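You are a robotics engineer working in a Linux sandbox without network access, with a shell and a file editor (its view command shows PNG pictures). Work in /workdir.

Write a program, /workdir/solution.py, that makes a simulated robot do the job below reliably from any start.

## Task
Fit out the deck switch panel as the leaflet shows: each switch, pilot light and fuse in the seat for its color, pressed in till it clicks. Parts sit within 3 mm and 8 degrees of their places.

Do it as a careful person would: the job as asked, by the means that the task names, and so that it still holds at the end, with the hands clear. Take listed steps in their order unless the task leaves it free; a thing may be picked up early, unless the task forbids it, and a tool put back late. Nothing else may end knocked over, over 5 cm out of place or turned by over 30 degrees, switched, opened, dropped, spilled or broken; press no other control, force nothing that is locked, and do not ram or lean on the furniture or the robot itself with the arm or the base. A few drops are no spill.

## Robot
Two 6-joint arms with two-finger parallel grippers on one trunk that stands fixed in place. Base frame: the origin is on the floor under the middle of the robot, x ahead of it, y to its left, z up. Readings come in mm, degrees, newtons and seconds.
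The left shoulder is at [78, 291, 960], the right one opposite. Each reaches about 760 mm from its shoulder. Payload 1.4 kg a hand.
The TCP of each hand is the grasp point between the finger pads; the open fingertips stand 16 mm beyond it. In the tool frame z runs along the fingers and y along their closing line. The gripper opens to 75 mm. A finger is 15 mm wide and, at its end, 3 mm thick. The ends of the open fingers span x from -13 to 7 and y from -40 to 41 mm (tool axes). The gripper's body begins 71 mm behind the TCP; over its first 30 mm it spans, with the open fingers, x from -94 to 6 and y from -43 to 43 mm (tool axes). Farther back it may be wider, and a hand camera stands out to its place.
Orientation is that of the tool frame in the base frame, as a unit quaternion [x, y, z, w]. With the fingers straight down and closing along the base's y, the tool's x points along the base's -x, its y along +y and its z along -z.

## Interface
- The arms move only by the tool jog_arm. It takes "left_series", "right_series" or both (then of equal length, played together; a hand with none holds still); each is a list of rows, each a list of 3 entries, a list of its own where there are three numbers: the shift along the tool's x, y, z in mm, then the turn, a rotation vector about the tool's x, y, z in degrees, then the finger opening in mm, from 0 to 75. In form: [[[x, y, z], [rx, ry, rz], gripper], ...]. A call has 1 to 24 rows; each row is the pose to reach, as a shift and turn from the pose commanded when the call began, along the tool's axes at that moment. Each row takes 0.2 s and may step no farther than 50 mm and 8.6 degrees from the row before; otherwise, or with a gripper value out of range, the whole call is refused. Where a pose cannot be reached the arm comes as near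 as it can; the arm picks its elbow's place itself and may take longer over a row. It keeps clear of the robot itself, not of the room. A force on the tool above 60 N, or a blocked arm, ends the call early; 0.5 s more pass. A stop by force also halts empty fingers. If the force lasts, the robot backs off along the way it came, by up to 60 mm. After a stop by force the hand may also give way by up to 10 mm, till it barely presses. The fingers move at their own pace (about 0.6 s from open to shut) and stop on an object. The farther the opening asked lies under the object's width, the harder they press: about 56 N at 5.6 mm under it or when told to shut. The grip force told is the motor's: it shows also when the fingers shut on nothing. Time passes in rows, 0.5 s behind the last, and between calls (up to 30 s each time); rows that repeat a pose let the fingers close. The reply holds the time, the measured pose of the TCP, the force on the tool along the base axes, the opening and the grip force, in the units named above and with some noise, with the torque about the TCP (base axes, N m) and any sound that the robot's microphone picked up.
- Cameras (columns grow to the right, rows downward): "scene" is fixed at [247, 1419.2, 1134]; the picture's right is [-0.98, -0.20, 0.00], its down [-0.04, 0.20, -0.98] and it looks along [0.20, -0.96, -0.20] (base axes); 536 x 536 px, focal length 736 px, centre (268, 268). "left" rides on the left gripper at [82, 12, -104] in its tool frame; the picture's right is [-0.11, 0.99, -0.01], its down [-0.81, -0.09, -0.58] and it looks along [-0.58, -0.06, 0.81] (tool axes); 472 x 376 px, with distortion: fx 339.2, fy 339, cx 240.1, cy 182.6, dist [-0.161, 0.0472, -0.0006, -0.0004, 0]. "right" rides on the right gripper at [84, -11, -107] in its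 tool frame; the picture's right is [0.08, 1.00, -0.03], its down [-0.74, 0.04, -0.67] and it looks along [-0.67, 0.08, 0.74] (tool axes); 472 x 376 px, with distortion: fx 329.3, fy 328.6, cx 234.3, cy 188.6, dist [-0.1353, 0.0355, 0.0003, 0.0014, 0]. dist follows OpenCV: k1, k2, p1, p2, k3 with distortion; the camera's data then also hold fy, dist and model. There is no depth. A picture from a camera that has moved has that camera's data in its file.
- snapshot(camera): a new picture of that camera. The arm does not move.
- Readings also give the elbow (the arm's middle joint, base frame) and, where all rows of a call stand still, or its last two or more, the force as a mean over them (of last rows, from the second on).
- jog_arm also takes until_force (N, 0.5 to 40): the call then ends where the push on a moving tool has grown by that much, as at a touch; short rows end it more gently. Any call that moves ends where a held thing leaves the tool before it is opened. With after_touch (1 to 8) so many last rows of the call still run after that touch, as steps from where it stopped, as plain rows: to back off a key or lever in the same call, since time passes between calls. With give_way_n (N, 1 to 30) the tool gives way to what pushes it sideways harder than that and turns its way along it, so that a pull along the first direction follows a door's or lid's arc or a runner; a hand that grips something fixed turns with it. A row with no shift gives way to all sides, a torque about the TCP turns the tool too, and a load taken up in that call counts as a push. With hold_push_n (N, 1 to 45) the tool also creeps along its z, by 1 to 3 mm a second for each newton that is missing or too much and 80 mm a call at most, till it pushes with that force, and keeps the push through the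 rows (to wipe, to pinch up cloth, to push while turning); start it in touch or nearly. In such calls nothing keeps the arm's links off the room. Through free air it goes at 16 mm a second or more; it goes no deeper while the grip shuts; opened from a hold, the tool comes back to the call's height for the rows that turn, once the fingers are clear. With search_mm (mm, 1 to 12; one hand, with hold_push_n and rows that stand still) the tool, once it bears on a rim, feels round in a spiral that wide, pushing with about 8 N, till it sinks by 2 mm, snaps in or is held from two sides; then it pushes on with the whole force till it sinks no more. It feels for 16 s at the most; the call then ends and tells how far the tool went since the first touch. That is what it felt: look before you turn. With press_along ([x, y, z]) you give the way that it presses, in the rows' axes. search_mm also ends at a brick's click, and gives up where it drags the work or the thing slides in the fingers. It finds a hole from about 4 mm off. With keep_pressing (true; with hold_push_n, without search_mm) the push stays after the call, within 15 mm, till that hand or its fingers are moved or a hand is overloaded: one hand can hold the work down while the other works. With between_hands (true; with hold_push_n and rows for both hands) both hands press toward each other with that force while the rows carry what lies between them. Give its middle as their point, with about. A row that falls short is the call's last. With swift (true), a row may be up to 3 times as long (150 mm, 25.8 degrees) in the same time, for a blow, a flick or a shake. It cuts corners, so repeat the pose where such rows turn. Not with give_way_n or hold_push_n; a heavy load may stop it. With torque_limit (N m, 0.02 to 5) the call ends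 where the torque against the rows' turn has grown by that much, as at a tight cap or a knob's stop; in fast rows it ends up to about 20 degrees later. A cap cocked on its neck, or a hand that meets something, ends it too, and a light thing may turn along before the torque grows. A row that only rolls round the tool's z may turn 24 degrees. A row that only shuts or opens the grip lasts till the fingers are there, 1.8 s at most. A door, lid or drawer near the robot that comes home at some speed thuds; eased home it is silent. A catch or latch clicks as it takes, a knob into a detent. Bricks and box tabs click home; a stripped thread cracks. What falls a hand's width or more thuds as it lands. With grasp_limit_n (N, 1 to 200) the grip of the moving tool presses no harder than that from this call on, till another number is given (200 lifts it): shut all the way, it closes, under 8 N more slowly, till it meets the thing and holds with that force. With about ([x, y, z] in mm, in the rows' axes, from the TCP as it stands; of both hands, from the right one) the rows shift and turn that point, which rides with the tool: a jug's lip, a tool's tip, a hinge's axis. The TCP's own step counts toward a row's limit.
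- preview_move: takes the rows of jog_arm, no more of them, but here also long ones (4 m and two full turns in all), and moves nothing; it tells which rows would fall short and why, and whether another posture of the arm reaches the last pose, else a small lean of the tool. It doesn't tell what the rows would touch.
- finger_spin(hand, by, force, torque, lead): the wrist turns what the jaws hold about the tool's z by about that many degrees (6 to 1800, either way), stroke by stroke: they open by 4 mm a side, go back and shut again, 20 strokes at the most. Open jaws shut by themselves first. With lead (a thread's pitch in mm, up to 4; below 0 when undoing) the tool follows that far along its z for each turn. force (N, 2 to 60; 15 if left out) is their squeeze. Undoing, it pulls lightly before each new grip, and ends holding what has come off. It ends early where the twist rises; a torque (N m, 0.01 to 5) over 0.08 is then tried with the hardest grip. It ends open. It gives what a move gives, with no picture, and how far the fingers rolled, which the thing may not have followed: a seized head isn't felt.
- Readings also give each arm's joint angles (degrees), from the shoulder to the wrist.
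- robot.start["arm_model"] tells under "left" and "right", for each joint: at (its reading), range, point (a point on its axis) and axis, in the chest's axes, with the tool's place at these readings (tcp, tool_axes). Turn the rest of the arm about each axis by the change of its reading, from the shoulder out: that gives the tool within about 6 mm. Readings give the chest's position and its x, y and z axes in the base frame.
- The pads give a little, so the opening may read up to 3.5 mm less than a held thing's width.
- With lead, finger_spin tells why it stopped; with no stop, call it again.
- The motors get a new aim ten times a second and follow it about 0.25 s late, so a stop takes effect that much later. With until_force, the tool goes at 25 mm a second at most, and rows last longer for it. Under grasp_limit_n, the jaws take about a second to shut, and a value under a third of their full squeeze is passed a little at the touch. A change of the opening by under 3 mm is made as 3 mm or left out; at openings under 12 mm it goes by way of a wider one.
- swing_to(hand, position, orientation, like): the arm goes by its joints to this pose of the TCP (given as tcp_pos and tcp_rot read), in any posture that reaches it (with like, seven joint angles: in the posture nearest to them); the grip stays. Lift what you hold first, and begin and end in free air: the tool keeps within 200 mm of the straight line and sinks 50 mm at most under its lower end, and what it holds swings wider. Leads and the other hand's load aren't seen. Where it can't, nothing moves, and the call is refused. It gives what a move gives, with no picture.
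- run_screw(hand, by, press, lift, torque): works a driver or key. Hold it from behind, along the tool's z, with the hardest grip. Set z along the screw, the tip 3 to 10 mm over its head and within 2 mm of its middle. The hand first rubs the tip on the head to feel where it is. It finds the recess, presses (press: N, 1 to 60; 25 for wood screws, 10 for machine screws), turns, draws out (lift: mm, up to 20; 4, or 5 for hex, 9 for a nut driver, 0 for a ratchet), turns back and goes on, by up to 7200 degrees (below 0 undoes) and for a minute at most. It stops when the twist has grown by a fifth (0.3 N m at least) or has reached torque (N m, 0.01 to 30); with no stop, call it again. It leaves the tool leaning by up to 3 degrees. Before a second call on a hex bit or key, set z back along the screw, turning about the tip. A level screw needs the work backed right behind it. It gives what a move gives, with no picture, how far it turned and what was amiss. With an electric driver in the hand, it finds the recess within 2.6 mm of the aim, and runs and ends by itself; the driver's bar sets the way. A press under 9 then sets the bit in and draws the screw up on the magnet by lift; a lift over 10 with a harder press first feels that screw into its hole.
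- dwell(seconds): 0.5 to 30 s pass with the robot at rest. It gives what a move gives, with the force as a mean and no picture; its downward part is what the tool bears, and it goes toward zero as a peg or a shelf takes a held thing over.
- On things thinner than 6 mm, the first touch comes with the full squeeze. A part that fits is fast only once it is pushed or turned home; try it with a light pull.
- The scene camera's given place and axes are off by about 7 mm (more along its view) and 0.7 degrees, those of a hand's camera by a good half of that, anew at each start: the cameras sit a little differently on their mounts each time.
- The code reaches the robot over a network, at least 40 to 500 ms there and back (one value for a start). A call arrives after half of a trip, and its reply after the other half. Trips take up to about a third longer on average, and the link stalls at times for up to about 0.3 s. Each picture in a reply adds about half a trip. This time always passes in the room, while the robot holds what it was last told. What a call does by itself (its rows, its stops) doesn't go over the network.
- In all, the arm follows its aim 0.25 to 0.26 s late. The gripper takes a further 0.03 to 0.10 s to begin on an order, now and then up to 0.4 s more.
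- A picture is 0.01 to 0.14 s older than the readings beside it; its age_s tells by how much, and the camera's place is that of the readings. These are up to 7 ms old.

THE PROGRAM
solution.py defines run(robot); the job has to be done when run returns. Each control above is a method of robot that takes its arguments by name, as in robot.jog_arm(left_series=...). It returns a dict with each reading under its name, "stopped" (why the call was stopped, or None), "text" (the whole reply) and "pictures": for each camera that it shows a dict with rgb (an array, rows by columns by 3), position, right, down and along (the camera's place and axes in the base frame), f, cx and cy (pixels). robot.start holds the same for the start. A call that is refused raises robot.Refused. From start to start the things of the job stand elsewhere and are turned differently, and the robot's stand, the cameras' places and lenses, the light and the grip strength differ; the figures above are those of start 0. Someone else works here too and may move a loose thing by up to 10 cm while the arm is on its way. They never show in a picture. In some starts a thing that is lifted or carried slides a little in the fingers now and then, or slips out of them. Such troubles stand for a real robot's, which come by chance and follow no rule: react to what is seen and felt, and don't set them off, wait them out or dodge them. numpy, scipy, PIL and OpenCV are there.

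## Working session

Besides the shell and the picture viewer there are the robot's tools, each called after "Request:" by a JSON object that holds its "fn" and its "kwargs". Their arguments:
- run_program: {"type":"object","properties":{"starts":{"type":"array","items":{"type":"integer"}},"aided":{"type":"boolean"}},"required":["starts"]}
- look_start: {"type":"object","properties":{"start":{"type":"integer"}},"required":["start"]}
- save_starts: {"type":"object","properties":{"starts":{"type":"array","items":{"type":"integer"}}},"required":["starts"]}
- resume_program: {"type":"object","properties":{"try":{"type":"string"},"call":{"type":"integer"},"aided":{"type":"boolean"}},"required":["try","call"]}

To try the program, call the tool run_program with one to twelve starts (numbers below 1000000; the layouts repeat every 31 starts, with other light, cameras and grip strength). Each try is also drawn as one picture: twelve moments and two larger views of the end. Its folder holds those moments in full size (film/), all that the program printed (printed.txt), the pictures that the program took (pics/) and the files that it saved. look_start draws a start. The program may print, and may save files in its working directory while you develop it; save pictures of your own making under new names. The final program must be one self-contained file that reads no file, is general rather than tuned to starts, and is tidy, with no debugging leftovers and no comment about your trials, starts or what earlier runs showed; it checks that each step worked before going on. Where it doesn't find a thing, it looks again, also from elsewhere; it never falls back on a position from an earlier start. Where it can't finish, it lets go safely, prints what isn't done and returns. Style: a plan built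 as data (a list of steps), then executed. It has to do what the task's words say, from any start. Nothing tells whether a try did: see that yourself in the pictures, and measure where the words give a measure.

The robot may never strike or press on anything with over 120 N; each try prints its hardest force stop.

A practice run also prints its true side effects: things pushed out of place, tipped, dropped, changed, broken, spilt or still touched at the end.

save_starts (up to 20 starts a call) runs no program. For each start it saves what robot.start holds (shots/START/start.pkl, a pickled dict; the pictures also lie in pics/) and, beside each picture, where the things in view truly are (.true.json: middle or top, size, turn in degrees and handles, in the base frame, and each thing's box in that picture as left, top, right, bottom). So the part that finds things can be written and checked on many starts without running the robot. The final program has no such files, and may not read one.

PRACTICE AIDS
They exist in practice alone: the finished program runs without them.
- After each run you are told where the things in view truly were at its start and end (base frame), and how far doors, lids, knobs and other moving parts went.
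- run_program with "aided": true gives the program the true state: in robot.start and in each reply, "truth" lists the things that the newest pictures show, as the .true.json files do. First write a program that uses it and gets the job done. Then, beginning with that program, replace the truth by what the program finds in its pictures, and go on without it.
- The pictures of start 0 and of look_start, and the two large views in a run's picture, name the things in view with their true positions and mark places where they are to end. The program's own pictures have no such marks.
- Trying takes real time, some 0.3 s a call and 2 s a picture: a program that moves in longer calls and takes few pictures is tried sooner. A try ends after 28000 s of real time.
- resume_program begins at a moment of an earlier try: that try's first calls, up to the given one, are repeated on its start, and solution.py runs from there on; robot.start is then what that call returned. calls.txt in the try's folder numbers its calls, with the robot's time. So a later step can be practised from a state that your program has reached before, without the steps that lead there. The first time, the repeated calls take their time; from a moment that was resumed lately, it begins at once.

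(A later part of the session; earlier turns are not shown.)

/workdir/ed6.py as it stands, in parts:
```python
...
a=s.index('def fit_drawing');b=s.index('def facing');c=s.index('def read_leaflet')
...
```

View /workdir/runs/047_start193/film.png

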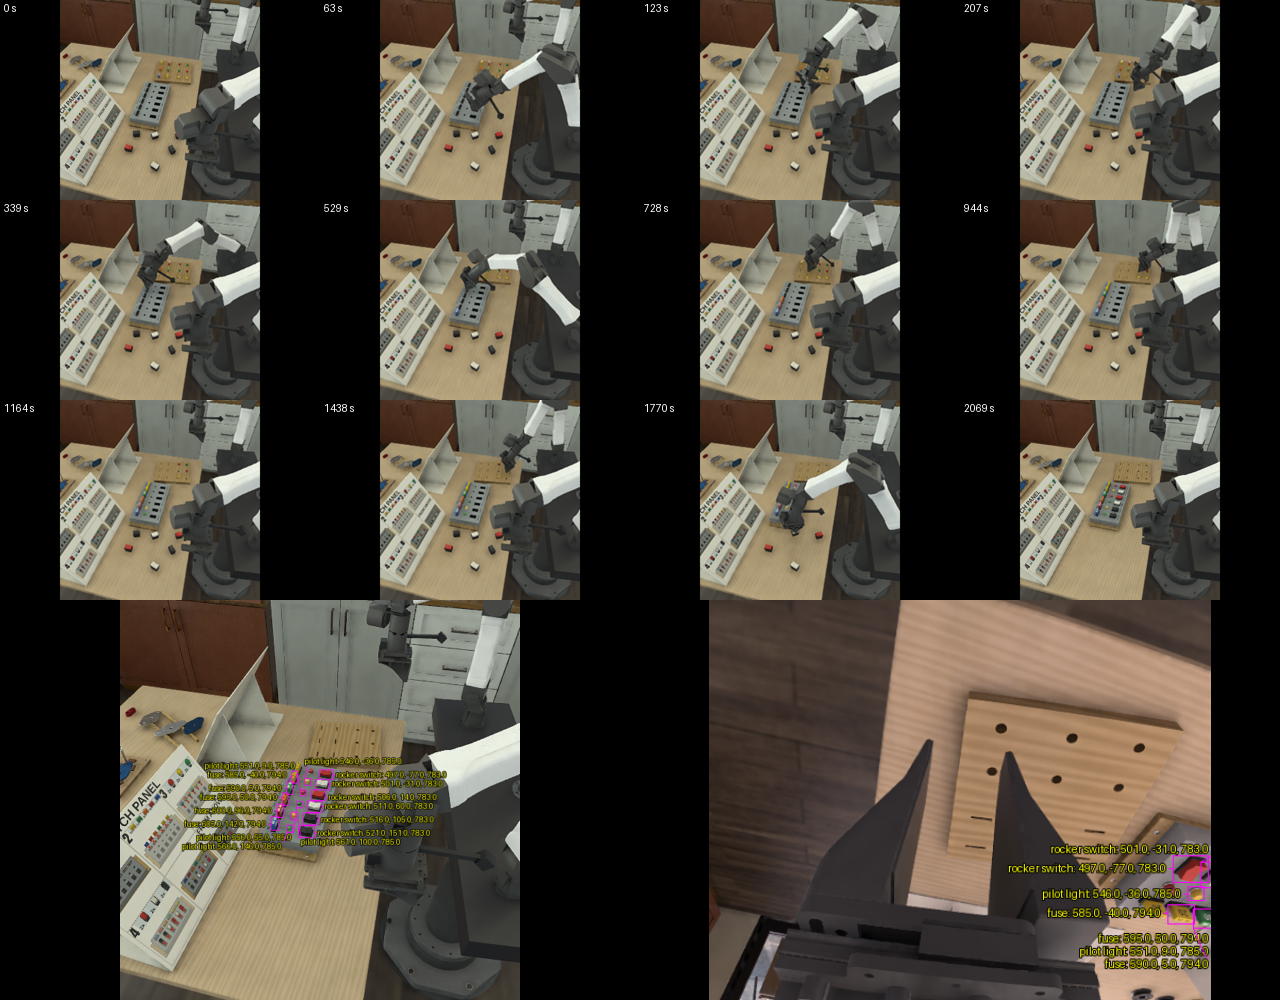

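```bash
cd /workdir && wc -l src/*.py && cat src/k_carry.py
```

```text
   168 src/a_base.py
   244 src/b_vision.py
    78 src/c_shapes.py
   195 src/d_calib.py
   209 src/e_arm.py
   225 src/f_parts.py
    80 src/g_leaflet.py
   300 src/h_bench.py
   161 src/i_cell.py
   111 src/j_search.py
   309 src/k_carry.py
   166 src/z_main.py
  2246 total
# ---------------------------------------------------------------------------
# Taking a part and setting it in
# ---------------------------------------------------------------------------

STRAYS = (-14, -7, 0, 7, 14)                     # how far the panel may seem to be off
CLOSING = (9, 5.8, 2.6, -0.6, -3.8, -3.8, -3.8)  # the opening, over a part's width, before the full squeeze
FEELS = (0, -2, 2, 0, -4, 4, -1, 1)              # how far ahead of its place a hole is felt for
NUDGES = (7, 11, 16)                             # forces that help a part into its hole
PRESSES = (16, 22, 28, 33, 37, 41, 45, 49)       # forces that press it home
SLIDES = (-4.5, -3, -1.5, 1.5, 3, 4.5, 6, 7.5, 9, 10.5, 12, 14)     # how far it may have slid in the fingers


class Gone(Setback):
    """A part is not where it was seen."""


class Stuck(Setback):
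    """A part has stuck half way into its hole."""


class Carry:
    """One leg of a part's route."""

    def __init__(self, bench, part, leg):
        self.bench, self.part, self.leg, self.arm = bench, part, leg, leg.arm
        self.target = leg.target
        self.held = None            # the part in the tool's frame
        self.fix = np.eye(4)        # from where the panel is reckoned to where this hand last saw it
        self.landing = np.zeros(2)  # how far beside its place the part is reckoned to be, once it has touched down
        self.depth = -part.kind.foot * part.scale

    def aloft(self, tool, back=0.0):
        """A pose at cruising height over a tool pose, `back` mm short of it."""
        over = upright(*tool[:2, 3], max(self.bench.cruise, tool[2, 3]), yaw_of(tool))
        return within_reach(self.arm, over @ shift(-back) @ pointing(0, max(-np.arcsin(tool[2, 0]), -10 * DEG)))

    def sight_panel(self, view):
        """Look where the panel's empty seats are. If they fit badly, try whether they fit well somewhat off."""
        back = inverse(view.pose)
        solids = [(part.kind.hull, back @ part.body, 2.0) for part in self.bench.parts if part.column is not None]
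        if self.held:
            solids.append((self.held.kind.hull, back @ view.tool @ self.held.body, 2.0))

        def fitted(offset, reaches, spread):
            return fit_panel(view, shift(*offset) @ self.fix @ self.bench.panel, reaches, [spread] * 3 + [0.003] * 3,
                             self.bench.seated(), solids)

        fit = fitted((0, 0), (6, 4, 2, 2), 1.2)
        if fit.share < 0.8:
            far = best_fit(fitted(offset, (10, 6, 4, 2, 2), 2.0) for offset in itertools.product(STRAYS, repeat=2))
            trace("   wide %.2f %.2f %d" % (fit.share, far.share, far.matched))  # DEV
            if far.share > max(0.8, fit.share + 0.15) and far.matched > 30:
                trace("!! WIDE")  # DEV
                fit = far
        if fit.share > 0.6 and fit.matched > 12:
            self.fix = view.pose @ fit.pose @ inverse(self.bench.panel)
        trace("   panel %.2f %d" % (fit.share, fit.seen), short(gap(self.target.pose, self.fix @ self.target.pose)))  # DEV

    def sight_part(self, first=False):
        """Look whether the part still stands where it did, and refine its pose."""
        view, part = self.arm.look(), self.part
        view.screens += self.bench.screens(view, part)
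        guess = replace(part, doubt=part.doubt + spreads(0.6, 0.6, 0.4, 0.1, 0.1, 0.3))
        if part.column is not None:
            self.sight_panel(view)
            seat = self.fix @ self.bench.seat(part.kind, part.column).pose
            guess = replace(part, pose=shift(*gap(part.pose, seat)[:2]) @ part.pose,
                            doubt=spreads(0.3, 0.5, 1.5, 1, 1, 1.5))
        elif first:
            guess = best_match(view, replace(part, doubt=part.doubt + spreads(4, 4, 1.2, 0, 0, 4)), [part.pose], 10)
        changes = ((0, 0), (-1.5, 0), (1.5, 0), (0, -10), (0, 10))[:1 if not first else 5 if part.column is None else 3]
        poses = [upright(*guess.head + z * UP, yaw * DEG) @ shift(*-guess.head) @ guess.pose for z, yaw in changes]
        seen = by_merit(fit_merit(view, replace(guess, pose=pose)) for pose in poses)[0]
        trace("   part %.2f" % seen.merit, short(gap(part.pose, seen.pose)))  # DEV
        if seen.merit < (1.25 if first else 0.6):
            raise Gone("the part is not where it was")
        if seen.merit >= 1.0:
            part.pose, part.doubt = seen.pose, seen.doubt

    def holds(self):
        return self.held is not None and abs(self.arm.opening - self.leg.width - 1.5) < 6.5

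    def sight_held(self, view):
        """Check that the part is still in the fingers, and whether it has slid in them."""
        if not self.holds():
            raise Setback("the part is not in the fingers")
        guess = replace(self.held, doubt=self.held.doubt + spreads(0.3, 0.2, 0.3, 0.1, 0.5, 0.1))

        def slide(fitted):
            return np.linalg.norm(fitted.head - guess.head)

        fits = [fit_merit(view, guess, view.tool)]
        if fits[0].merit < 1.6:
            down = view.tool[2, :3] * [-1, 0, -1]
            slid = [fit_merit(view, replace(guess, pose=shift(*way * down) @ guess.pose), view.tool) for way in SLIDES]
            fits += [fitted for fitted in slid if fitted.merit > 1.15]
        self.held = max(fits, key=lambda fitted: fitted.merit - min(0.06 * slide(fitted), 0.3))
        if slide(self.held) > 3:
            trace("   !! SLID %.1f" % slide(self.held), [round(float(f.merit), 2) for f in fits])  # DEV
            self.held = fit_merit(view, replace(self.held, doubt=spreads(0.7, 0.3, 0.7, 0.3, 3, 0.3)), view.tool)
        trace("   held %.2f w %.1f" % (self.held.merit, self.arm.opening), short(gap(self.arm.tool @ inverse(self.leg.grasp), self.arm.tool @ self.held.pose)))  # DEV

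    @property
    def at_part(self):
        return levelled(self.part.pose @ self.leg.grasp)

    def approach(self):
        """Bring the open fingers round the part, with a look at it after each move."""
        arm = self.arm
        arm.grip = min(self.leg.width + 34, WIDE_OPEN)
        arm.move(self.aloft(self.at_part, 50), 35)
        lookout = within_reach(arm, shift(*turn(2, yaw_of(self.at_part))[:2, 0] * -35, 60) @ self.at_part)
        arm.move(lookout if self.bench.is_clear(arm.skin(arm.grip), lookout, leeway=8) else self.aloft(lookout))
        self.sight_part(first=True)
        arm.grip = self.leg.width + ROOM_TO_GRIP
        for height, pace in ((26, 15), (1, 6)):
            arm.move(shift(z=height) @ self.at_part, pace)
            self.sight_part()
        arm.home_in(self.at_part, PAD, (0.9, 0.8, 1.5))
        self.sight_part()
        trace("  at part", arm.tries, short(gap(self.at_part, arm.tool, PAD)))  # DEV
        if np.linalg.norm(gap(self.at_part, arm.tool, PAD)[:3]) > 5.5:
            raise Gone("the fingers do not get round the part")

    def in_hand(self, tool):
        """The part in the tool's frame, if the fingers met it at this pose and squared it up between them."""
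        free = np.array([1, 0, 1, 0, 1, 0])
        into_tool = np.kron(np.eye(2), tool[:3, :3].T) * free[:, None]
        pose = motion(free * motion_vector(inverse(tool) @ self.at_part)) @ inverse(self.leg.grasp)
        doubt = into_tool @ self.part.doubt @ into_tool.T + spreads(0.3, 0.5, 0.3, 0.5, 1, 0.5)
        return replace(self.part, pose=pose, doubt=doubt)

    def shut(self):
        """Shut the fingers gently, and tell where the hand was before."""
        arm, before, width = self.arm, self.arm.tool, self.leg.width
        arm.set_grip(0.0, by_way_of=width + np.array(CLOSING))
        trace("  shut", short(gap(before, arm.tool, PAD)), arm.opening)  # DEV
        return before

    def take(self):
        """Grip the part, anew and higher if the fingers catch its wider rim, and see how they hold it."""
        arm = self.arm
        self.bench.parts.remove(self.part)
        before = self.shut()
        for higher in (1.2, 2.4):
            if arm.opening > self.leg.width + 2:
                trace("!! REGRIP")  # DEV
                arm.set_grip(self.leg.width + ROOM_TO_GRIP)
                arm.home_in(shift(*higher * self.part.pose[:3, 2]) @ self.at_part, PAD, (0.9, 0.8, 1.5))
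                before = self.shut()
        view = arm.look()
        guess = max(map(self.in_hand, (before, arm.tool)), key=lambda guess: fit_merit(view, guess, view.tool).merit)
        self.held = replace(guess, sunk=False, column=None)
        if not self.holds():
            raise Setback("the fingers missed the part")

    def lift(self):
        self.arm.move(shift(z=self.depth + 10) @ self.arm.tool, 6)
        self.sight_held(self.arm.look())
        self.arm.move(self.aloft(self.arm.tool), 15)

    def over_target(self, height, ahead=0.0):
        """The tool's pose that holds the part `height` over its place."""
        tool = self.fix @ shift(z=height) @ self.target.pose @ inverse(self.held.pose)
        return shift(*turn(2, yaw_of(tool))[:2, 0] * ahead) @ tool

    @property
    def offset(self):
        """Where the held part is, from its place."""
        return gap(self.fix @ self.target.pose, self.arm.tool @ self.held.pose)

    @property
    def astray(self):
        return np.hypot(*self.offset[:2]) > 6.5

    def inspect(self):
        view = self.arm.look()
        self.sight_held(view)
        if self.target.column is not None:
            self.sight_panel(view)

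    def bear_down(self, how, height, force):
        how(shift(*self.landing) @ self.over_target(height), self.held.pose[:3, 3], force)
        trace("   " + how.__name__, force, self.arm.wound, short(self.offset), self.arm.force, self.arm.clicked)  # DEV

    def settle(self):
        self.landing = self.offset[:2]
        self.bear_down(self.arm.push, 0, 3)

    @property
    def entered(self):
        """Whether the foot is in its hole. The farther it seems to be beside it, the deeper it must have sunk."""
        sunk, beside = self.depth - self.offset[2], np.hypot(*self.offset[:2])
        return self.arm.clicked or (sunk > max(6.3, beside + 3.8) and not self.astray)

    @property
    def stuck(self):
        return not self.arm.clicked and self.offset[2] > self.part.kind.travel + 2.5

    def ease_in(self):
        """Where the part has cocked in its hole, bring its head back over the hole, so that it rights itself."""
        for force in NUDGES:
            if self.stuck:
                trace("!! COCKED")  # DEV
                righted = shift(*-0.3 * self.offset[:2]) @ self.over_target(self.offset[2] + 2)
                self.arm.home_in(righted, self.held.head, (0.8, 1.5, 2.0))
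                trace("  righted", self.arm.tries, short(self.offset))  # DEV
                self.settle()
            if self.stuck:
                self.bear_down(self.arm.stroke, 0, force)
        if self.stuck:
            raise Stuck("the part has stuck in its hole")

    def enter(self):
        """Lower the part's foot into its hole; where it lands on the rim, try a little before and beyond."""
        arm = self.arm
        for ahead in FEELS:
            if self.offset[2] < self.depth + 2:
                arm.move(shift(z=self.depth + 3 - self.offset[2]) @ arm.tool, 4)
            arm.move(self.over_target(self.depth + 5, ahead), 6)
            self.inspect()
            foot = moved(self.held.pose, -self.depth * UP)
            arm.home_in(self.over_target(self.depth + 3, ahead), foot, (0.6, 1.2, 1.5))
            trace("  hover", ahead, arm.tries, short(self.offset))  # DEV
            arm.move(self.over_target(self.depth - 9, ahead), 2.5)
            trace("   down", short(self.offset), arm.force)  # DEV
            self.settle()
            for force in NUDGES:
                if not self.entered and not self.astray:
                    self.bear_down(arm.stroke, 0, force)
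            if self.entered:
                self.ease_in()
                return
            trace("!! RIM")  # DEV
        raise Setback("the part does not go into its hole")

    def deliver(self):
        """Carry the part to its place and lower it till it is borne there."""
        arm, self.fix = self.arm, np.eye(4)
        arm.move(self.aloft(self.over_target(0)))
        arm.move(within_reach(arm, self.over_target(self.depth + 24)), 15)
        self.inspect()
        if self.target.hole:
            self.enter()
        else:
            arm.move(shift(*self.offset[:2]) @ self.over_target(0), 3)
            trace("   lowered", short(self.offset), arm.force)  # DEV

    def transfer(self):
        """Take the part to its place; if that fails with the part still in hand, put it back."""
        try:
            self.lift()
            self.deliver()
        except Setback as setback:
            if isinstance(setback, Stuck) or self.arm.clicked or not self.holds():
                raise
            trace("!! PUT BACK", traceback.format_exc()[-60:])  # DEV
            self.target = Place(self.part.pose, self.part.column, self.part.sunk)
            self.lift()
            self.deliver()
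            self.settle()
            raise

    def press(self):
        """Press ever harder till the part clicks. If it skids off, set it in anew."""
        self.held.presses += 1
        for force in PRESSES:
            if self.astray and not self.arm.clicked:
                trace("!! SKID")  # DEV
                self.enter()
                self.settle()
            if not self.arm.clicked:
                self.bear_down(self.arm.stroke, 0, force)

    def let_go(self):
        """Open the fingers and draw the hand off. The part is listed again if it has got to its place."""
        arm, target = self.arm, self.target
        arrived = self.held is not None and (arm.clicked or (self.holds() and not self.astray))
        if self.held and not (arrived and target.steady):
            self.bench.last_seen = arm.tool[:3, 3]
        if arrived:
            proud = 0 if arm.clicked or not target.hole else max(self.offset[2], 0)
            part = replace(self.held, pose=shift(z=proud) @ target.pose, doubt=spreads(2, 2, 1, 0.3, 0.3, 2),
                           column=target.column, sunk=target.hole, home=arm.clicked)
            if target.steady:
                self.bench.parts.append(part)
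            with suppress(Setback):
                self.bear_down(arm.push, proud, 0)
        with suppress(Setback):
            arm.set_grip(max(arm.grip, self.leg.width + ROOM_TO_GRIP))
        with suppress(Setback):
            arm.move(within_reach(arm, shift(z=26) @ arm.tool, -1), 6)
        arm.move(self.aloft(arm.tool, 20))

    def run(self):
        part = self.part
        self.arm.clicked = False
        try:
            self.approach()
            self.take()
            if part.column is None or part.column != self.target.column or part.cocked:
                self.transfer()
            self.settle()
            if self.target.column is not None and self.bench.leaflet[part.kind][self.target.column] == part.colour:
                self.press()
        finally:
            self.let_go()
```

```bash
cd /workdir && awk 'NF>4' runs/047_start193/calls.txt | cut -c1-300 | head -30; echo; awk 'NF>4' runs/047_start197/calls.txt | cut -c1-300 | head; awk 'NF>4' runs/047_start198/calls.txt | cut -c1-300 | head; for d in runs/047_start*; do echo $d $(awk 'NF>4' $d/calls.txt | wc -l); done; ls runs/047_start193/pics | wc -l; ls runs/047_start193/pics | head -8
```

```text
runs/047_start190 0
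runs/047_start191 0
runs/047_start192 0
runs/047_start193 0
runs/047_start194 0
runs/047_start195 0
runs/047_start196 0
runs/047_start197 0
runs/047_start198 0
runs/047_start199 0
runs/047_start200 0
runs/047_start201 0
520
000_left.json
000_left.png
000_right.json
000_right.png
000_scene.json
000_scene.png
006_left.json
006_left.png
```

```bash
cd /workdir && cat src/e_arm.py && cat build.py && cat evs.sh tr.sh crop.py
```

```text
# ---------------------------------------------------------------------------
# Moving an arm whose joints are soft and have friction
# ---------------------------------------------------------------------------

STIFFNESS = np.array([80e3, 80e3, 80e3, 10e3, 10e3, 10e3])
FRICTION_LAG = DEG * np.array([0.27, 0.85, 0.6, 0.55, 0.5, 0.42])
LAG_SCATTER = DEG * np.array([0.07, 0.17, 0.2, 0.22, 0.15, 0.15])
DROOP = DEG * np.array([0.0, 0.15, 0.05, 0.05, 0.0, 0.0])
JOINT_SETS = [np.array(chosen) for chosen in itertools.product((True, False), repeat=6)][:-1]
LEAST_ELBOW = 26 * DEG
TRUNK_FRONT = 185.0     # the least x of a hand's camera
MOST_WIND, MOST_SLANT = 44 * DEG, 0.35


class Setback(Exception):
    """A step did not work out."""


class Arm:
    def __init__(self, robot, hand):
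        self.robot, self.hand = robot, hand
        self.model = HandModel(hand)
        self.grip, self.cast, self.play, self.q = WIDE_OPEN, 1.0, 0.0, None
        self.clicked = self.adrift = False
        self.note(robot.start)
        self.aim = self.read_tool
        self.camera = inverse(self.read_tool) @ View(robot.start["pictures"][hand]).pose
        self.rest = shift(280, 400 * SIDE[hand], 950) @ pointing(0, 0)

    def note(self, reply):
        """Take in the readings of a reply."""
        told = shift(*reply[self.hand + "_tcp_pos"])
        told[:3, :3] = Rotation.from_quat(reply[self.hand + "_tcp_rot"]).as_matrix()
        q = DEG * np.delete(reply[self.hand + "_joint angles"], 2)
        trust = np.r_[[1 / 0.1] * 3, [1 / (0.06 * DEG)] * 3]
        slopes = np.vstack([trust[:, None] * jacobian(self.hand, q), np.eye(6) / (0.035 * DEG)])
        miss = np.r_[trust * gap(tool_pose(self.hand, q), told), np.zeros(6)]
        q = q + np.linalg.lstsq(slopes, miss, rcond=None)[0]
        if self.q is not None:
            self.play = np.clip(self.play - (q[0] - self.q[0]) / max(self.model.give[0], 0.02 * DEG), -1, 1)
        self.q, self.loads = q, joint_loads(self.hand, q, self.play)
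        self.read_tool = tool_pose(self.hand, self.q)
        self.opening, self.time = reply[self.hand + "_gripper_width"], reply["t"]
        self.force = np.array(reply[self.hand + "_contact_force"])  # DEV
        sounds = reply.get("text", "").partition("heard:")[2].partition("\n")[0]
        self.clicked = self.clicked or "snap" in sounds or "click" in sounds

    @property
    def tool(self):
        return self.model.correction(self.q, self.loads) @ self.read_tool

    @property
    def command(self):
        return joint_angles(self.hand, self.aim)[0]

    def spare(self, pose):
        """How many mm farther than this pose the arm reaches well; below zero if it doesn't get there."""
        q, stretch = joint_angles(self.hand, pose)
        to_stop = min(*q - JOINT_RANGE[:, 0], *JOINT_RANGE[:, 1] - q)
        if stretch < 6 or to_stop < 8 * DEG or (pose @ self.camera)[0, 3] < TRUNK_FRONT:
            return -1.0
        read = tool_pose(self.hand, self.model.readings_at(pose))
        return min(stretch - 6, joint_angles(self.hand, read)[1] - 9)

    def skin(self, opening):
        """Points on the edges of the hand and its camera, in the tool's frame."""
        bodies = hand_solids(np.eye(4), opening, 0) + [(CAMERA, self.camera @ self.model.mount, 0)]
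        return np.vstack([moved(pose, np.linspace(*ends, int(np.linalg.norm(ends[0] - ends[1]) / 8) + 2))
                          for solid, pose, _ in bodies for ends, _, _ in solid.edges])

    def jog(self, path, openings=()):
        """Command a series of joint angles. The fingers go through `openings` on their way to `self.grip`."""
        openings = itertools.chain(openings, itertools.repeat(self.grip))
        for first in range(0, len(path), 24):
            poses = [tool_pose(self.hand, q) for q in path[first:first + 24]]
            steps = [motion_vector(inverse(self.aim) @ pose) for pose in poses]
            rows = [[step[:3].tolist(), (step[3:] / DEG).tolist(), float(next(openings))] for step in steps]
            try:
                reply = self.robot.jog_arm(**{self.hand + "_series": rows})
            except self.robot.Refused as refusal:
                self.swing(self.q)
                raise Setback(str(refusal)) from refusal
            self.note(reply)
            self.aim = poses[-1]
            if reply["stopped"] or "out of reach" in reply["text"]:
                self.aim, self.adrift = self.read_tool, True
            if self.adrift:
                self.swing(self.q)
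            if reply["stopped"]:
                raise Setback(reply["stopped"])

    def swing(self, q):
        """Go by the joints to a posture. This also makes the commanded pose known again after a stop."""
        aim = tool_pose(self.hand, q)
        try:
            reply = self.robot.swing_to(hand=self.hand, position=aim[:3, 3].tolist(),
                                        orientation=Rotation.from_matrix(aim[:3, :3]).as_quat().tolist(),
                                        like=np.insert(q / DEG, 2, 0).tolist())
        except self.robot.Refused:
            return
        self.note(reply)
        self.adrift = bool(reply["stopped"])
        self.aim = self.read_tool if self.adrift else aim

    def ramp(self, goal, pace):
        """Commands that lead from the present one to `goal`, by about `pace` mm a row."""
        count = int(travel(self.aim, tool_pose(self.hand, goal)) / pace) + 1
        return list(np.linspace(self.command, goal, count + 1)[1:])

    def set_grip(self, opening, by_way_of=()):
        """Move the fingers, with the joints eased so that none of them creeps on meanwhile."""
        self.grip, eased = opening, self.q - DROOP
        self.jog(self.ramp(eased, 30) + [eased] * (len(by_way_of) + 4), by_way_of)

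    def lead(self, change):
        """How far the command must run ahead of joints that are to move by `change`."""
        sense = np.clip(change / LAG_SCATTER, -1, 1)
        play = self.model.give[0] * (sense[0] + abs(sense[0]) * self.play)
        return FRICTION_LAG * sense + np.r_[play, np.zeros(5)] - DROOP

    def move(self, pose, pace=25.0):
        """Go to a pose by at most `pace` mm a row: the TCP along a straight line, the hand turning with the joints."""
        start = self.tool
        first, last = joint_angles(self.hand, start)[0], joint_angles(self.hand, pose)[0]

        def on_the_way(share):
            turned = tool_pose(self.hand, first + share * (last - first))
            return shift(*gap(turned, between(start, pose, share))[:3]) @ turned

        length = 8 * max(travel(on_the_way(step / 8), on_the_way((step + 1) / 8)) for step in range(8))
        count = int(length / pace * np.pi / 2) + 2
        shares = (1 - np.cos(np.linspace(0, np.pi, count + 1))) / 2
        path = np.array([self.model.readings_at(on_the_way(share)) for share in shares])
        path[:, 0] += self.q[0] - path[0, 0]
        path += np.maximum(LEAST_ELBOW - path[:, 2:3], 0) * [0, -0.5, 1, -0.5, 0, 0]
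        path = np.clip(path, JOINT_RANGE[:, 0] + 2 * DEG, JOINT_RANGE[:, 1] - 2 * DEG)
        trend = path - path[np.maximum(np.arange(count + 1) - max(4, count // 3), 0)]
        trend[:4] = trend[min(4, count)]
        commands = [q + self.lead(change) for q, change in zip(path, trend)]
        self.jog(self.ramp(commands[0], 20) + commands[1:] + commands[-1:] * 2)

    def home_in(self, pose, point, slack):
        """Nudge the fewest joints till `point` of the tool is where `pose` puts it.

        `slack` is what may remain: mm sideways, mm in height, and degrees. It grows if the joints keep overshooting."""
        weights = 1 / np.r_[slack[0], slack[0], slack[1], [slack[2] * DEG] * 3]
        urge = np.zeros(6)
        for tries in range(20):
            miss = weights * gap(self.tool, pose, point)
            self.tries = tries  # DEV
            if np.linalg.norm(miss) < 1.12 ** max(tries - 3, 0):
                return
            slopes = jacobian(self.hand, self.q)
            slopes[:3] += np.cross(slopes[3:].T, self.tool[:3, :3] @ point).T
            slopes *= weights[:, None]

            def outcome(chosen):
                change = np.zeros(6)
                change[chosen] = np.linalg.lstsq(slopes[:, chosen], miss, rcond=None)[0]
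                scatter = ((slopes * LAG_SCATTER)[:, chosen] ** 2).sum()
                return ((miss - slopes @ change) ** 2).sum() + 0.2 * scatter, change

            change = min(map(outcome, JOINT_SETS), key=lambda result: result[0])[1]
            before, sense = self.q, np.sign(change)
            goal = before + change + self.lead(sense) + sense * urge * LAG_SCATTER
            self.jog(self.ramp(goal - sense * np.minimum(np.abs(change), 2 * LAG_SCATTER), 30) + [goal])
            urge = np.where((self.q - before) * change < 0.3 * change**2, urge + 0.7, 0)

    def bearing(self, pose, point, force):
        """The command that bears down with `force` newtons on `point` of the tool, held up at `pose`.

        Where that would wind the wrist up too far, the push slants a little toward the fingers' own line."""
        q = np.r_[self.q[0], self.model.readings_at(pose)[1:]]
        for slant in np.linspace(0, MOST_SLANT, 8):
            push = force * (slant * unit(pose[:3, 2] * [1, 1, 0]) - UP)
            torques = jacobian(self.hand, q).T @ np.r_[push, np.cross(pose[:3, :3] @ point, push)]
            goal = q + torques * (1 / STIFFNESS + self.model.give / 1000)
            wind = np.linalg.norm(gap(tool_pose(self.hand, q), tool_pose(self.hand, goal))[3:])
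            self.wound = round(slant, 2), round(wind / DEG)  # DEV
            if wind < MOST_WIND:
                return goal
        raise Setback("the arm cannot press so hard in this posture")

    def push(self, pose, point, force):
        goal = self.bearing(pose, point, force)
        self.jog(self.ramp(goal, 15) + [goal] * 3)

    def stroke(self, pose, point, force):
        """Raise the push to `force` for a moment, and ease it again."""
        rise = self.ramp(self.bearing(pose, point, force), 42)[:11]
        self.jog(rise + rise[-1:] + rise[::-1] + [self.command])

    def look(self, margin=2.0):
        """A picture from the hand's camera at rest, with its pose and lens set right by the hand's model."""
        for _ in range(3):
            view = View(self.robot.snapshot(camera=self.hand)["pictures"][self.hand], self.cast)
            if np.linalg.norm(gap(self.read_tool @ self.camera, view.pose)[:3]) < 1.2:
                self.camera = between(self.camera, inverse(self.read_tool) @ view.pose, 0.1)
                break
            trace("   unsettled")  # DEV
            self.note(self.robot.dwell(seconds=0.6))
        view.q, view.loads = self.q, self.loads
        view.pose = self.model.correction(self.q, self.loads) @ view.read_pose @ self.model.mount
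        view.tool = view.pose @ inverse(self.camera @ self.model.mount)
        view.lens = view.read_lens + self.model.lens
        view.screens = hand_solids(inverse(view.pose) @ view.tool, self.opening, margin)
        return view


import glob,sys
exp=sys.argv[1] if len(sys.argv)>1 else None
final=exp=='final'
files=sorted(glob.glob('/workdir/src/[a-z]_*.py'))
if exp and not final: files.append(exp)
if not final: files.append('/workdir/exp/devtail.py')
text=''.join(open(f).read() for f in files)
if final: text=''.join(l for l in text.splitlines(True) if '# DEV' not in l)
open('/workdir/solution.py','w').write(text.rstrip('\n')+'\n')
compile(text,'solution.py','exec')
print(len(text.splitlines()),'lines')
#!/bin/bash
for r in runs/$1*; do echo "== ${r:14}: $(grep -E '!!' $r/trace.txt | grep -v 'SETBACK stopped' | sed -E 's/; the commanded.*//; s/ +!! / /; s/jog_arm stopped in row [0-9]+ //; s/: the force.*/60N/; s/jog_arm None.*\(row [0-9]+:([^;]*);.*/\1/; s/SETBACK //' | cut -c1-${2:-50} | head -${3:-12} | tr '\n' '|')"; done
#!/bin/bash
awk -v a=$2 -v b=$3 '{n=substr($1,2)+0} n>=a && n<=b' /workdir/runs/$1/trace.txt | grep -v -E "${4:-found}" | cut -c1-${5:-130}
# crop.py cols size scale run:i,i,i run:i,...
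exec(open('/workdir/dev.py').read())
cols,size,k=int(sys.argv[1]),int(sys.argv[2]),float(sys.argv[3]);ims=[]
for spec in sys.argv[4:]:
    run,ids=spec.split(':');ids=[int(x) for x in ids.split(',')]
    panel,st,_=pickle.load(open(f'/workdir/runs/{run}/state.pkl','rb'))
    S={a.i:a for a in shots(run)}
    for i in ids:
        a=S[max(j for j in S if j<=i)]
        v=see(a,st[a.hand][0],3,st[a.hand][2])
        c=v.project(moved(inverse(v.pose)@v.tool,[6,0,18]))
        im=draw(v,[],k,(c[0],c[1],size,size)) if size else draw(v,[],k)
        cv2.putText(im,f'{run[9:]} {a.i} {a.hand[0]}',(3,16),0,.6,(0,255,255),2);ims.append(im)
    del S
mont(ims,'/workdir/v/a.png',cols)
```

```bash
cd /workdir && for s in 193 197 198; do echo == $s; grep swing runs/047_start$s/calls.txt | tr '\n' '|'; echo; done; cat exp/devtail.py; cat runs/047_start193/pics/006_left.json | head -c 1200
```

```text
== 193
1 0.9 s swing_to|2 2.0 s swing_to|47 103.0 s swing_to|92 209.4 s swing_to|94 217.3 s swing_to|100 228.9 s swing_to|117 264.2 s swing_to|119 267.8 s swing_to|136 297.7 s swing_to|173 355.5 s swing_to|176 362.8 s swing_to|221 436.3 s swing_to|223 442.3 s swing_to|254 495.6 s swing_to|257 502.9 s swing_to|297 572.2 s swing_to|299 578.6 s swing_to|330 632.2 s swing_to|333 639.5 s swing_to|372 709.2 s swing_to|375 716.5 s swing_to|415 786.2 s swing_to|457 860.1 s swing_to|493 927.6 s swing_to|527 989.4 s swing_to|530 998.0 s swing_to|562 1058.7 s swing_to|564 1064.7 s swing_to|576 1082.8 s swing_to|580 1090.6 s swing_to|582 1095.0 s swing_to|586 1103.5 s swing_to|589 1107.0 s swing_to|592 1121.6 s swing_to|594 1127.6 s swing_to|598 1145.5 s swing_to|600 1151.5 s swing_to|603 1158.3 s swing_to|605 1163.8 s swing_to|614 1197.9 s swing_to|616 1203.5 s swing_to|619 1209.6 s swing_to|622 1224.0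 s swing_to|625 1235.2 s swing_to|627 1241.1 s swing_to|630 1250.8 s swing_to|632 1256.0 s swing_to|635 1263.5 s swing_to|637 1268.1 s swing_to|640 1275.8 s swing_to|642 1281.0 s swing_to|645 1288.2 s swing_to|647 1293.0 s swing_to|650 1298.6 s swing_to|652 1303.3 s swing_to|655 1308.5 s swing_to|658 1317.4 s swing_to|660 1322.8 s swing_to|669 1351.4 s swing_to|711 1422.4 s swing_to|747 1485.8 s swing_to|784 1547.8 s swing_to|820 1610.0 s swing_to|822 1616.2 s swing_to|867 1690.9 s swing_to|900 1750.0 s swing_to|941 1820.3 s swing_to|950 1836.8 s swing_to|959 1861.8 s swing_to|990 1917.5 s swing_to|1026 1986.1 s swing_to|1067 2061.4 s swing_to|
== 197
1 1.8 s swing_to|2 3.1 s swing_to|50 132.9 s swing_to|94 250.6 s swing_to|97 261.0 s swing_to|100 269.3 s swing_to|117 311.3 s swing_to|119 315.6 s swing_to|136 353.0 s swing_to|174 429.7 s swing_to|177 438.5 s swing_to|216 522.6 s swing_to|218 529.0 s swing_to|229 554.4 s swing_to|246 593.5 s swing_to|300 698.3 s swing_to|303 707.1 s swing_to|345 798.5 s swing_to|347 805.2 s swing_to|381 873.1 s swing_to|384 881.6 s swing_to|430 978.8 s swing_to|432 985.8 s swing_to|467 1067.0 s swing_to|509 1154.6 s swing_to|554 1248.6 s swing_to|559 1259.9 s swing_to|562 1268.3 s swing_to|598 1347.5 s swing_to|600 1353.6 s swing_to|633 1426.6 s swing_to|636 1436.3 s swing_to|671 1512.2 s swing_to|673 1518.8 s swing_to|707 1591.7 s swing_to|743 1664.8 s swing_to|779 1740.1 s swing_to|782 1748.3 s swing_to|811 1808.3 s swing_to|847 1883.0 s swing_to|881 1955.5 s swing_to|912 2024.0 s swing_to|943 2089.2 s swing_to|988 2180.7 s swing_to|
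== 198
1 1.4 s swing_to|2 2.3 s swing_to|49 110.7 s swing_to|90 205.5 s swing_to|93 214.3 s swing_to|98 223.5 s swing_to|115 254.6 s swing_to|117 258.0 s swing_to|134 286.6 s swing_to|168 339.6 s swing_to|171 347.0 s swing_to|208 408.1 s swing_to|210 413.3 s swing_to|253 477.5 s swing_to|256 484.9 s swing_to|302 554.6 s swing_to|304 560.1 s swing_to|338 615.6 s swing_to|341 623.0 s swing_to|378 685.6 s swing_to|380 691.5 s swing_to|414 745.2 s swing_to|417 752.6 s swing_to|458 813.8 s swing_to|463 822.7 s swing_to|465 828.7 s swing_to|504 892.9 s swing_to|542 958.8 s swing_to|545 966.2 s swing_to|577 1024.7 s swing_to|610 1080.8 s swing_to|612 1086.0 s swing_to|653 1154.9 s swing_to|685 1212.2 s swing_to|715 1265.3 s swing_to|743 1316.4 s swing_to|746 1323.7 s swing_to|760 1343.0 s swing_to|764 1350.2 s swing_to|773 1372.4 s swing_to|807 1427.8 s swing_to|837 1478.1 s swing_to|866 1526.6 s swing_to|898 1579.6 s swing_to|928 1629.3 s swing_to|964 1691.7 s swing_to|


import pickle,time,traceback
np.set_printoptions(precision=1,suppress=True,linewidth=200,legacy='1.25')
LOG=[];TR=open('trace.txt','w')
def trace(*a): print('#%d'%(len(LOG)-1),*a,file=TR,flush=True)
def short(g): return ' '.join('%.1f'%x for x in g[:3])+' | '+' '.join('%.1f'%x for x in g[3:]/DEG)
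def save_state(panel,arms): pickle.dump((panel,{a.hand:(a.model.values,a.aim,a.cast) for a in arms},None),open('state.pkl','wb'))
class Logged:
    def __init__(s,robot):
        s.r=robot;s.start=robot.start;s.Refused=robot.Refused;LOG.append(('start',{},robot.start))
    def __getattr__(s,name):
        def f(**k):
            try: r=getattr(s.r,name)(**k)
            except s.Refused as e: trace('!! REFUSED',name,e);raise
            LOG.append((name,k,dict(r,pictures={c:dict(p,rgb=cv2.imencode('.png',np.asarray(p['rgb']))[1].tobytes()) for c,p in r.get('pictures',{}).items()})))
            ex=[l for l in r['text'].split('\n') if not l.startswith(('t:','left_','right_','chest','stops so far','stopped in','heard: snap')) and 'allow a turn' not in l] if name!='snapshot' else []
            if ex or r.get('stopped'): trace('!!',name,r.get('stopped'),ex)
            return r
        return f
_run=run
def run(robot):
    t=time.time()
    try: _run(Logged(robot))
    except Exception as e: trace('!! CRASH',traceback.format_exc());print('CRASH',repr(e))
    finally:
        pickle.dump(LOG,open('log.pkl','wb'));print('real %.0f s cpu %.0f'%(time.time()-t,time.process_time()))
def show(legs):
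    if not legs: return 'NONE'
    out=[]
    for l in legs:
        t=l.target.pose@l.grasp
        out.append(f"{l.arm.hand[0]} w{l.width:.0f} lean{-np.arcsin(t[2,0])/DEG:.0f} "+(f"seat{l.target.column+1}" if l.target.hole else f"({t[0,3]:.0f},{t[1,3]:.0f}) tilt{np.arccos(np.clip(l.target.pose[2,2],-1,1))/DEG:.0f}"))
    return ' > '.join(out)+' c%.0f'%route_cost(legs)
def checkpoint(job):
    b=job.bench
    pickle.dump((np.r_[b.frame[:3,3],yaw_of(b.frame),b.scale],{a.hand:(a.model.values,a.aim,a.cast,a.camera,a.play,a.grip) for a in job.arms.values()},
                 [dict(vars(p),kind=p.kind.name) for p in b.parts],(b.tray,b.front,b.last_seen)),open('ck%d.pkl'%(len(LOG)-1),'wb'))
def dev_job(job,robot):
    return resumed(robot,RESUME) if 'RESUME' in globals() else job
if 'RESUME' in globals():
    _init=Job.__init__
    def _again(job,robot):
        robot.start=dict(robot.dwell(seconds=0.5),pictures={h:robot.snapshot(camera=h)['pictures'][h] for h in SIDE});LOG[0]=('start',{},robot.start);_init(job,robot)
    Job.__init__=_again
def resumed(robot,path):
    panel,st,parts,more=pickle.load(open('/workdir/runs/'+path,'rb'))
    job=Job(robot);job.bench=b=Bench(panel);job.surveys=Counter(SIDE.keys());b.tray,b.front,b.last_seen=more
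    for h,a in job.arms.items():
        a.model=HandModel(h,st[h][0]);a.cast=st[h][2];a.aim=st[h][1];a.camera,a.play,a.grip=st[h][3:]
    K={k.name:k for k in KINDS};b.leaflet=dict(zip(KINDS,[x.split() for x in ('blue red orange green yellow yellow','green yellow green red yellow red','black black white red white red')]))
    b.parts=[Part(**dict(p,kind=K[p['kind']])) for p in parts or []]
    Job.is_listed=lambda s,h:True
    return job
{"position": [381.4, 132.2, 973.4], "right": [0.3484, 0.9361, 0.0474], "down": [0.4483, -0.2109, 0.8686], "along": [0.8232, -0.2813, -0.4932], "f": 359.8, "cx": 234.0, "cy": 195.0, "fy": 360.0, "dist": [-0.1623, 0.0359, -0.0005, -0.0008, 0], "model": "radial", "age_s": 0.035}
```

```bash
cd /workdir && sed -n 556,600p runs/047_start193/calls.txt | tr '\n' '|'; echo; ls runs/047_start193/pics/*.png | sed 's/.*\///' | awk -F_ '$1>=560 && $1<=690' | tr '\n' ' '; cat > mp.py <<'E'
import sys,cv2,glob,numpy as np
run,cols,k=sys.argv[1],int(sys.argv[2]),float(sys.argv[3]);ims=[]
for i in sys.argv[4].split(','):
    f=glob.glob(f'/workdir/runs/{run}/pics/{int(i):03d}_*.png')[0]
    im=cv2.resize(cv2.imread(f),None,fx=k,fy=k,interpolation=cv2.INTER_CUBIC);cv2.putText(im,f.split('/')[-1],(3,18),0,.6,(0,255,255),2);ims.append(im)
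while len(ims)%cols: ims.append(ims[0]*0)
cv2.imwrite('/workdir/v/a.png',np.vstack([np.hstack(ims[i:i+cols]) for i in range(0,len(ims),cols)]))
E
```

```text
556 1046.6 s jog_arm|557 1048.9 s jog_arm|558 1050.6 s jog_arm|559 1052.3 s jog_arm|560 1055.2 s jog_arm|561 1057.4 s jog_arm|562 1058.7 s swing_to|563 1063.8 s jog_arm|564 1064.7 s swing_to|565 1068.2 s jog_arm|566 1070.1 s jog_arm|567 1070.3 s snapshot|568 1073.2 s jog_arm|569 1073.4 s snapshot|570 1076.4 s jog_arm|571 1076.6 s snapshot|572 1078.0 s jog_arm|573 1079.2 s jog_arm|574 1079.3 s snapshot|575 1081.9 s jog_arm|576 1082.8 s swing_to|577 1084.5 s jog_arm|578 1087.4 s jog_arm|579 1089.7 s jog_arm|580 1090.6 s swing_to|581 1094.1 s jog_arm|582 1095.0 s swing_to|583 1100.5 s jog_arm|584 1101.8 s jog_arm|585 1102.0 s snapshot|586 1103.5 s swing_to|587 1105.2 s jog_arm|588 1105.4 s snapshot|589 1107.0 s swing_to|590 1110.0 s jog_arm|591 1110.2 s snapshot|592 1121.6 s swing_to|593 1126.7 s jog_arm|594 1127.6 s swing_to|595 1133.1 s jog_arm|596 1134.0 s jog_arm|597 1134.2 s snapshot|598 1145.5 s swing_to|599 1150.7 s jog_arm|600 1151.5 s swing_to|
560_right.png 565_right.png 567_right.png 586_left.png 588_left.png 590_left.png 592_left.png 594_left.png 596_left.png 601_left.png 603_left.png 620_right.png 622_right.png 624_right.png 627_right.png 638_left.png 642_left.png 645_left.png 651_right.png 656_left.png 662_right.png 664_right.png 666_right.png 668_right.png 673_left.png 676_left.png 680_left.png 685_right.png 690_left.png 
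```

```bash
cd /workdir && grep -n '!!' runs/046_start183/trace.txt | cut -c1-420 | head -12; grep -h -E "rose to|exceed| N" runs/04[0-6]*/trace.txt | grep -v 044_ | cut -c1-200 | head -5; for r in runs/0[34]*; do grep -H -E "the force" $r/trace.txt 2>/dev/null | grep -v SETBACK | cut -c1-170; done | grep -v 044_ | tail -40
```

```text
226:#544 !! RIM
258:#609 !! jog_arm stopped in row 6 (right hand): the force on the tool passed its limit at 91 N (the readings are from after the stop); the commanded pose is now the measured one []
259:#613 !! SETBACK stopped in row 6 (right hand): the force on the tool passed its limit at 91 N (the readings are from after the stop); the commanded pose is now the measured one
264:#663 !! SETBACK the part is not where it was
281:#703 !! COCKED
285:#721 !! COCKED
289:#737 !! COCKED
294:#755 !! SETBACK the part has stuck in its hole
379:#915 !! RIM
388:#924 !! RIM
#108   found switch 6 [('black', None, 502.0, 456.0, 0.97), ('black', None, 536.0, 401.0, 0.95), ('red', 5, 353.0, 418.0, 0.88), ('red', 4, 420.0, 327.0, 0.85), ('white', None, 373.0, 490.0, 0.84), ('
#113   found switch 7 [('black', None, 553.0, 408.0, 0.97), ('black', None, 396.0, 301.0, 0.97), ('red', -1, 377.0, 462.0, 0.92), ('red', -1, 334.0, 310.0, 0.87), ('white', None, 358.0, 202.0, 0.83), 
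#110   found switch 9 [('black', None, 337.0, 400.0, 0.94), ('black', None, 411.0, 288.0, 0.94), ('red', 3, 441.0, 454.0, 0.9), ('red', 4, 484.0, 290.0, 0.84), ('white', None, 550.0, 434.0, 0.8), ('wh
#112   found switch 6 [('black', None, 600.0, 348.0, 0.97), ('black', None, 642.0, 423.0, 0.96), ('red', 7, 515.0, 467.0, 0.91), ('red', 8, 499.0, 322.0, 0.9), ('white', None, 366.0, 315.0, 0.81), ('w
#108   found switch 6 [('black', None, 409.0, 264.0, 0.95), ('red', -8, 597.0, 469.0, 0.94), ('black', None, 667.0, 286.0, 0.94), ('red', -7, 472.0, 446.0, 0.91), ('white', None, 619.0, 363.0, 0.86), 
runs/030_start3/trace.txt:#538 !! jog_arm stopped in row 1 (left hand): the force on the tool passed its limit at 60 N (the readings are from after the stop); the command
runs/030_start8/trace.txt:#206 !! jog_arm stopped in row 9 (left hand): the force on the tool passed its limit at 60 N (the readings are from after the stop); the command
runs/030_start8/trace.txt:#458 !! jog_arm stopped in row 6 (left hand): the force on the tool passed its limit at 60 N (the readings are from after the stop); the command
runs/031_start4/trace.txt:#1465 !! jog_arm stopped in row 6 (right hand): the force on the tool passed its limit at 60 N (the readings are from after the stop); the comma
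runs/032_start134/trace.txt:#321 !! jog_arm stopped in row 7 (right hand): the force on the tool passed its limit at 60 N (the readings are from after the stop); the comm
runs/032_start134/trace.txt:#366 !! jog_arm stopped in row 7 (right hand): the force on the tool passed its limit at 60 N (the readings are from after the stop); the comm
runs/032_start138/trace.txt:#263 !! jog_arm stopped in row 8 (left hand): the force on the tool passed its limit at 60 N (the readings are from after the stop); the comma
runs/032_start140/trace.txt:#416 !! jog_arm stopped in row 11 (right hand): the force on the tool passed its limit at 60 N (the readings are from after the stop); the com
runs/032_start140/trace.txt:#492 !! jog_arm stopped in row 7 (right hand): the force on the tool passed its limit at 60 N (the readings are from after the stop); the comm
runs/035_start127/trace.txt:#276 !! jog_arm stopped in row 7 (left hand): the force on the tool passed its limit at 60 N (the readings are from after the stop); the comma
runs/035_start128/trace.txt:#575 !! jog_arm stopped in row 5 (right hand): the force on the tool passed its limit at 60 N (the readings are from after the stop); the comm
runs/035_start129/trace.txt:#198 !! jog_arm stopped in row 8 (left hand): the force on the tool passed its limit at 60 N (the readings are from after the stop); the comma
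runs/035_start130/trace.txt:#272 !! jog_arm stopped in row 8 (left hand): the force on the tool passed its limit at 60 N (the readings are from after the stop); the comma
runs/035_start130/trace.txt:#455 !! jog_arm stopped in row 8 (right hand): the force on the tool passed its limit at 60 N (the readings are from after the stop); the comm
runs/035_start132/trace.txt:#207 !! jog_arm stopped in row 8 (left hand): the force on the tool passed its limit at 60 N (the readings are from after the stop); the comma
runs/035_start132/trace.txt:#284 !! jog_arm stopped in row 9 (left hand): the force on the tool passed its limit at 60 N (the readings are from after the stop); the comma
runs/035_start132/trace.txt:#496 !! jog_arm stopped in row 8 (right hand): the force on the tool passed its limit at 60 N (the readings are from after the stop); the comm
runs/035_start144/trace.txt:#196 !! jog_arm stopped in row 8 (left hand): the force on the tool passed its limit at 60 N (the readings are from after the stop); the comma
runs/035_start144/trace.txt:#281 !! jog_arm stopped in row 8 (left hand): the force on the tool passed its limit at 60 N (the readings are from after the stop); the comma
runs/036_start145/trace.txt:#661 !! jog_arm stopped in row 5 (right hand): the force on the tool passed its limit at 60 N (the readings are from after the stop); the comm
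runs/037_start150/trace.txt:#5132 !! jog_arm stopped in row 3 (right hand): the force on the tool passed its limit at 60 N (the readings are from after the stop); the com
runs/037_start54321/trace.txt:#573 !! jog_arm stopped in row 6 (left hand): the force on the tool passed its limit at 60 N (the readings are from after the stop); the com
runs/037_start777777/trace.txt:#686 !! jog_arm stopped in row 7 (right hand): the force on the tool passed its limit at 60 N (the readings are from after the stop); the c
runs/040_start161/trace.txt:#670 !! jog_arm stopped in row 5 (right hand): the force on the tool passed its limit at 60 N (the readings are from after the stop); the comm
runs/040_start54321/trace.txt:#354 !! jog_arm stopped in row 6 (left hand): the force on the tool passed its limit at 60 N (the readings are from after the stop); the com
runs/040_start54321/trace.txt:#658 !! jog_arm stopped in row 5 (left hand): the force on the tool passed its limit at 60 N (the readings are from after the stop); the com
runs/041_start166/trace.txt:#204 !! jog_arm stopped in row 8 (left hand): the force on the tool passed its limit at 60 N (the readings are from after the stop); the comma
runs/041_start167/trace.txt:#490 !! jog_arm stopped in row 7 (right hand): the force on the tool passed its limit at 60 N (the readings are from after the stop); the comm
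runs/041_start172/trace.txt:#465 !! jog_arm stopped in row 6 (right hand): the force on the tool passed its limit at 60 N (the readings are from after the stop); the comm
runs/041_start174/trace.txt:#510 !! jog_arm stopped in row 7 (left hand): the force on the tool passed its limit at 60 N (the readings are from after the stop); the comma
runs/041_start174/trace.txt:#613 !! jog_arm stopped in row 7 (right hand): the force on the tool passed its limit at 60 N (the readings are from after the stop); the comm
runs/043_start169/trace.txt:#481 !! jog_arm stopped in row 8 (right hand): the force on the tool passed its limit at 60 N (the readings are from after the stop); the comm
runs/043_start172/trace.txt:#620 !! jog_arm stopped in row 5 (right hand): the force on the tool passed its limit at 60 N (the readings are from after the stop); the comm
runs/043_start172/trace.txt:#935 !! jog_arm stopped in row 6 (left hand): the force on the tool passed its limit at 60 N (the readings are from after the stop); the comma
runs/046_start183/trace.txt:#609 !! jog_arm stopped in row 6 (right hand): the force on the tool passed its limit at 91 N (the readings are from after the stop); the comm
runs/046_start187/trace.txt:#210 !! jog_arm stopped in row 7 (left hand): the force on the tool passed its limit at 60 N (the readings are from after the stop); the comma
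runs/046_start189/trace.txt:#287 !! jog_arm stopped in row 8 (left hand): the force on the tool passed its limit at 60 N (the readings are from after the stop); the comma
```

```bash
cd /workdir && ls runs/047_start193/pics/*.png | sed 's/.*\///' | awk -F_ '$1>=520 && $1<=570' | tr '\n' ' '; echo; grep -c snapshot <(head -574 runs/047_start193/calls.txt); ls runs/047_start193/pics/*.png | sed 's/.*\///' | sort -n | grep -v '^000' | awk '{print NR, $0}' | sed -n 120,150p | tr '\n' '|'; echo; ./tr.sh 046_start183 598 615 found 200
```

```text
523_right.png 525_right.png 546_right.png 548_right.png 550_right.png 556_right.png 558_right.png 560_right.png 565_right.png 567_right.png 
148
120 483_right.png|121 509_right.png|122 511_right.png|123 513_right.png|124 515_right.png|125 517_right.png|126 519_right.png|127 523_right.png|128 525_right.png|129 546_right.png|130 548_right.png|131 550_right.png|132 556_right.png|133 558_right.png|134 560_right.png|135 565_right.png|136 567_right.png|137 586_left.png|138 588_left.png|139 590_left.png|140 592_left.png|141 594_left.png|142 596_left.png|143 601_left.png|144 603_left.png|145 620_right.png|146 622_right.png|147 624_right.png|148 627_right.png|149 638_left.png|150 642_left.png|
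#601    part 1.85 1.0 0.3 -0.7 | 0.0 -0.0 -0.1
#603    part 1.88 0.5 0.5 -0.2 | -0.0 -0.0 -0.2
#605    part 1.73 0.1 -0.0 0.2 | -0.0 -0.0 0.3
#608    part 1.72 0.2 0.1 0.2 | 0.0 -0.0 -0.1
#608   at part 2 -0.9 -0.2 0.0 | -0.4 0.2 -0.1
#609 !! jog_arm stopped in row 6 (right hand): the force on the tool passed its limit at 91 N (the readings are from after the stop); the commanded pose is now the measured one []
#613 !! SETBACK stopped in row 6 (right hand): the force on the tool passed its limit at 91 N (the readings are from after the stop); the commanded pose is now the measured one
```

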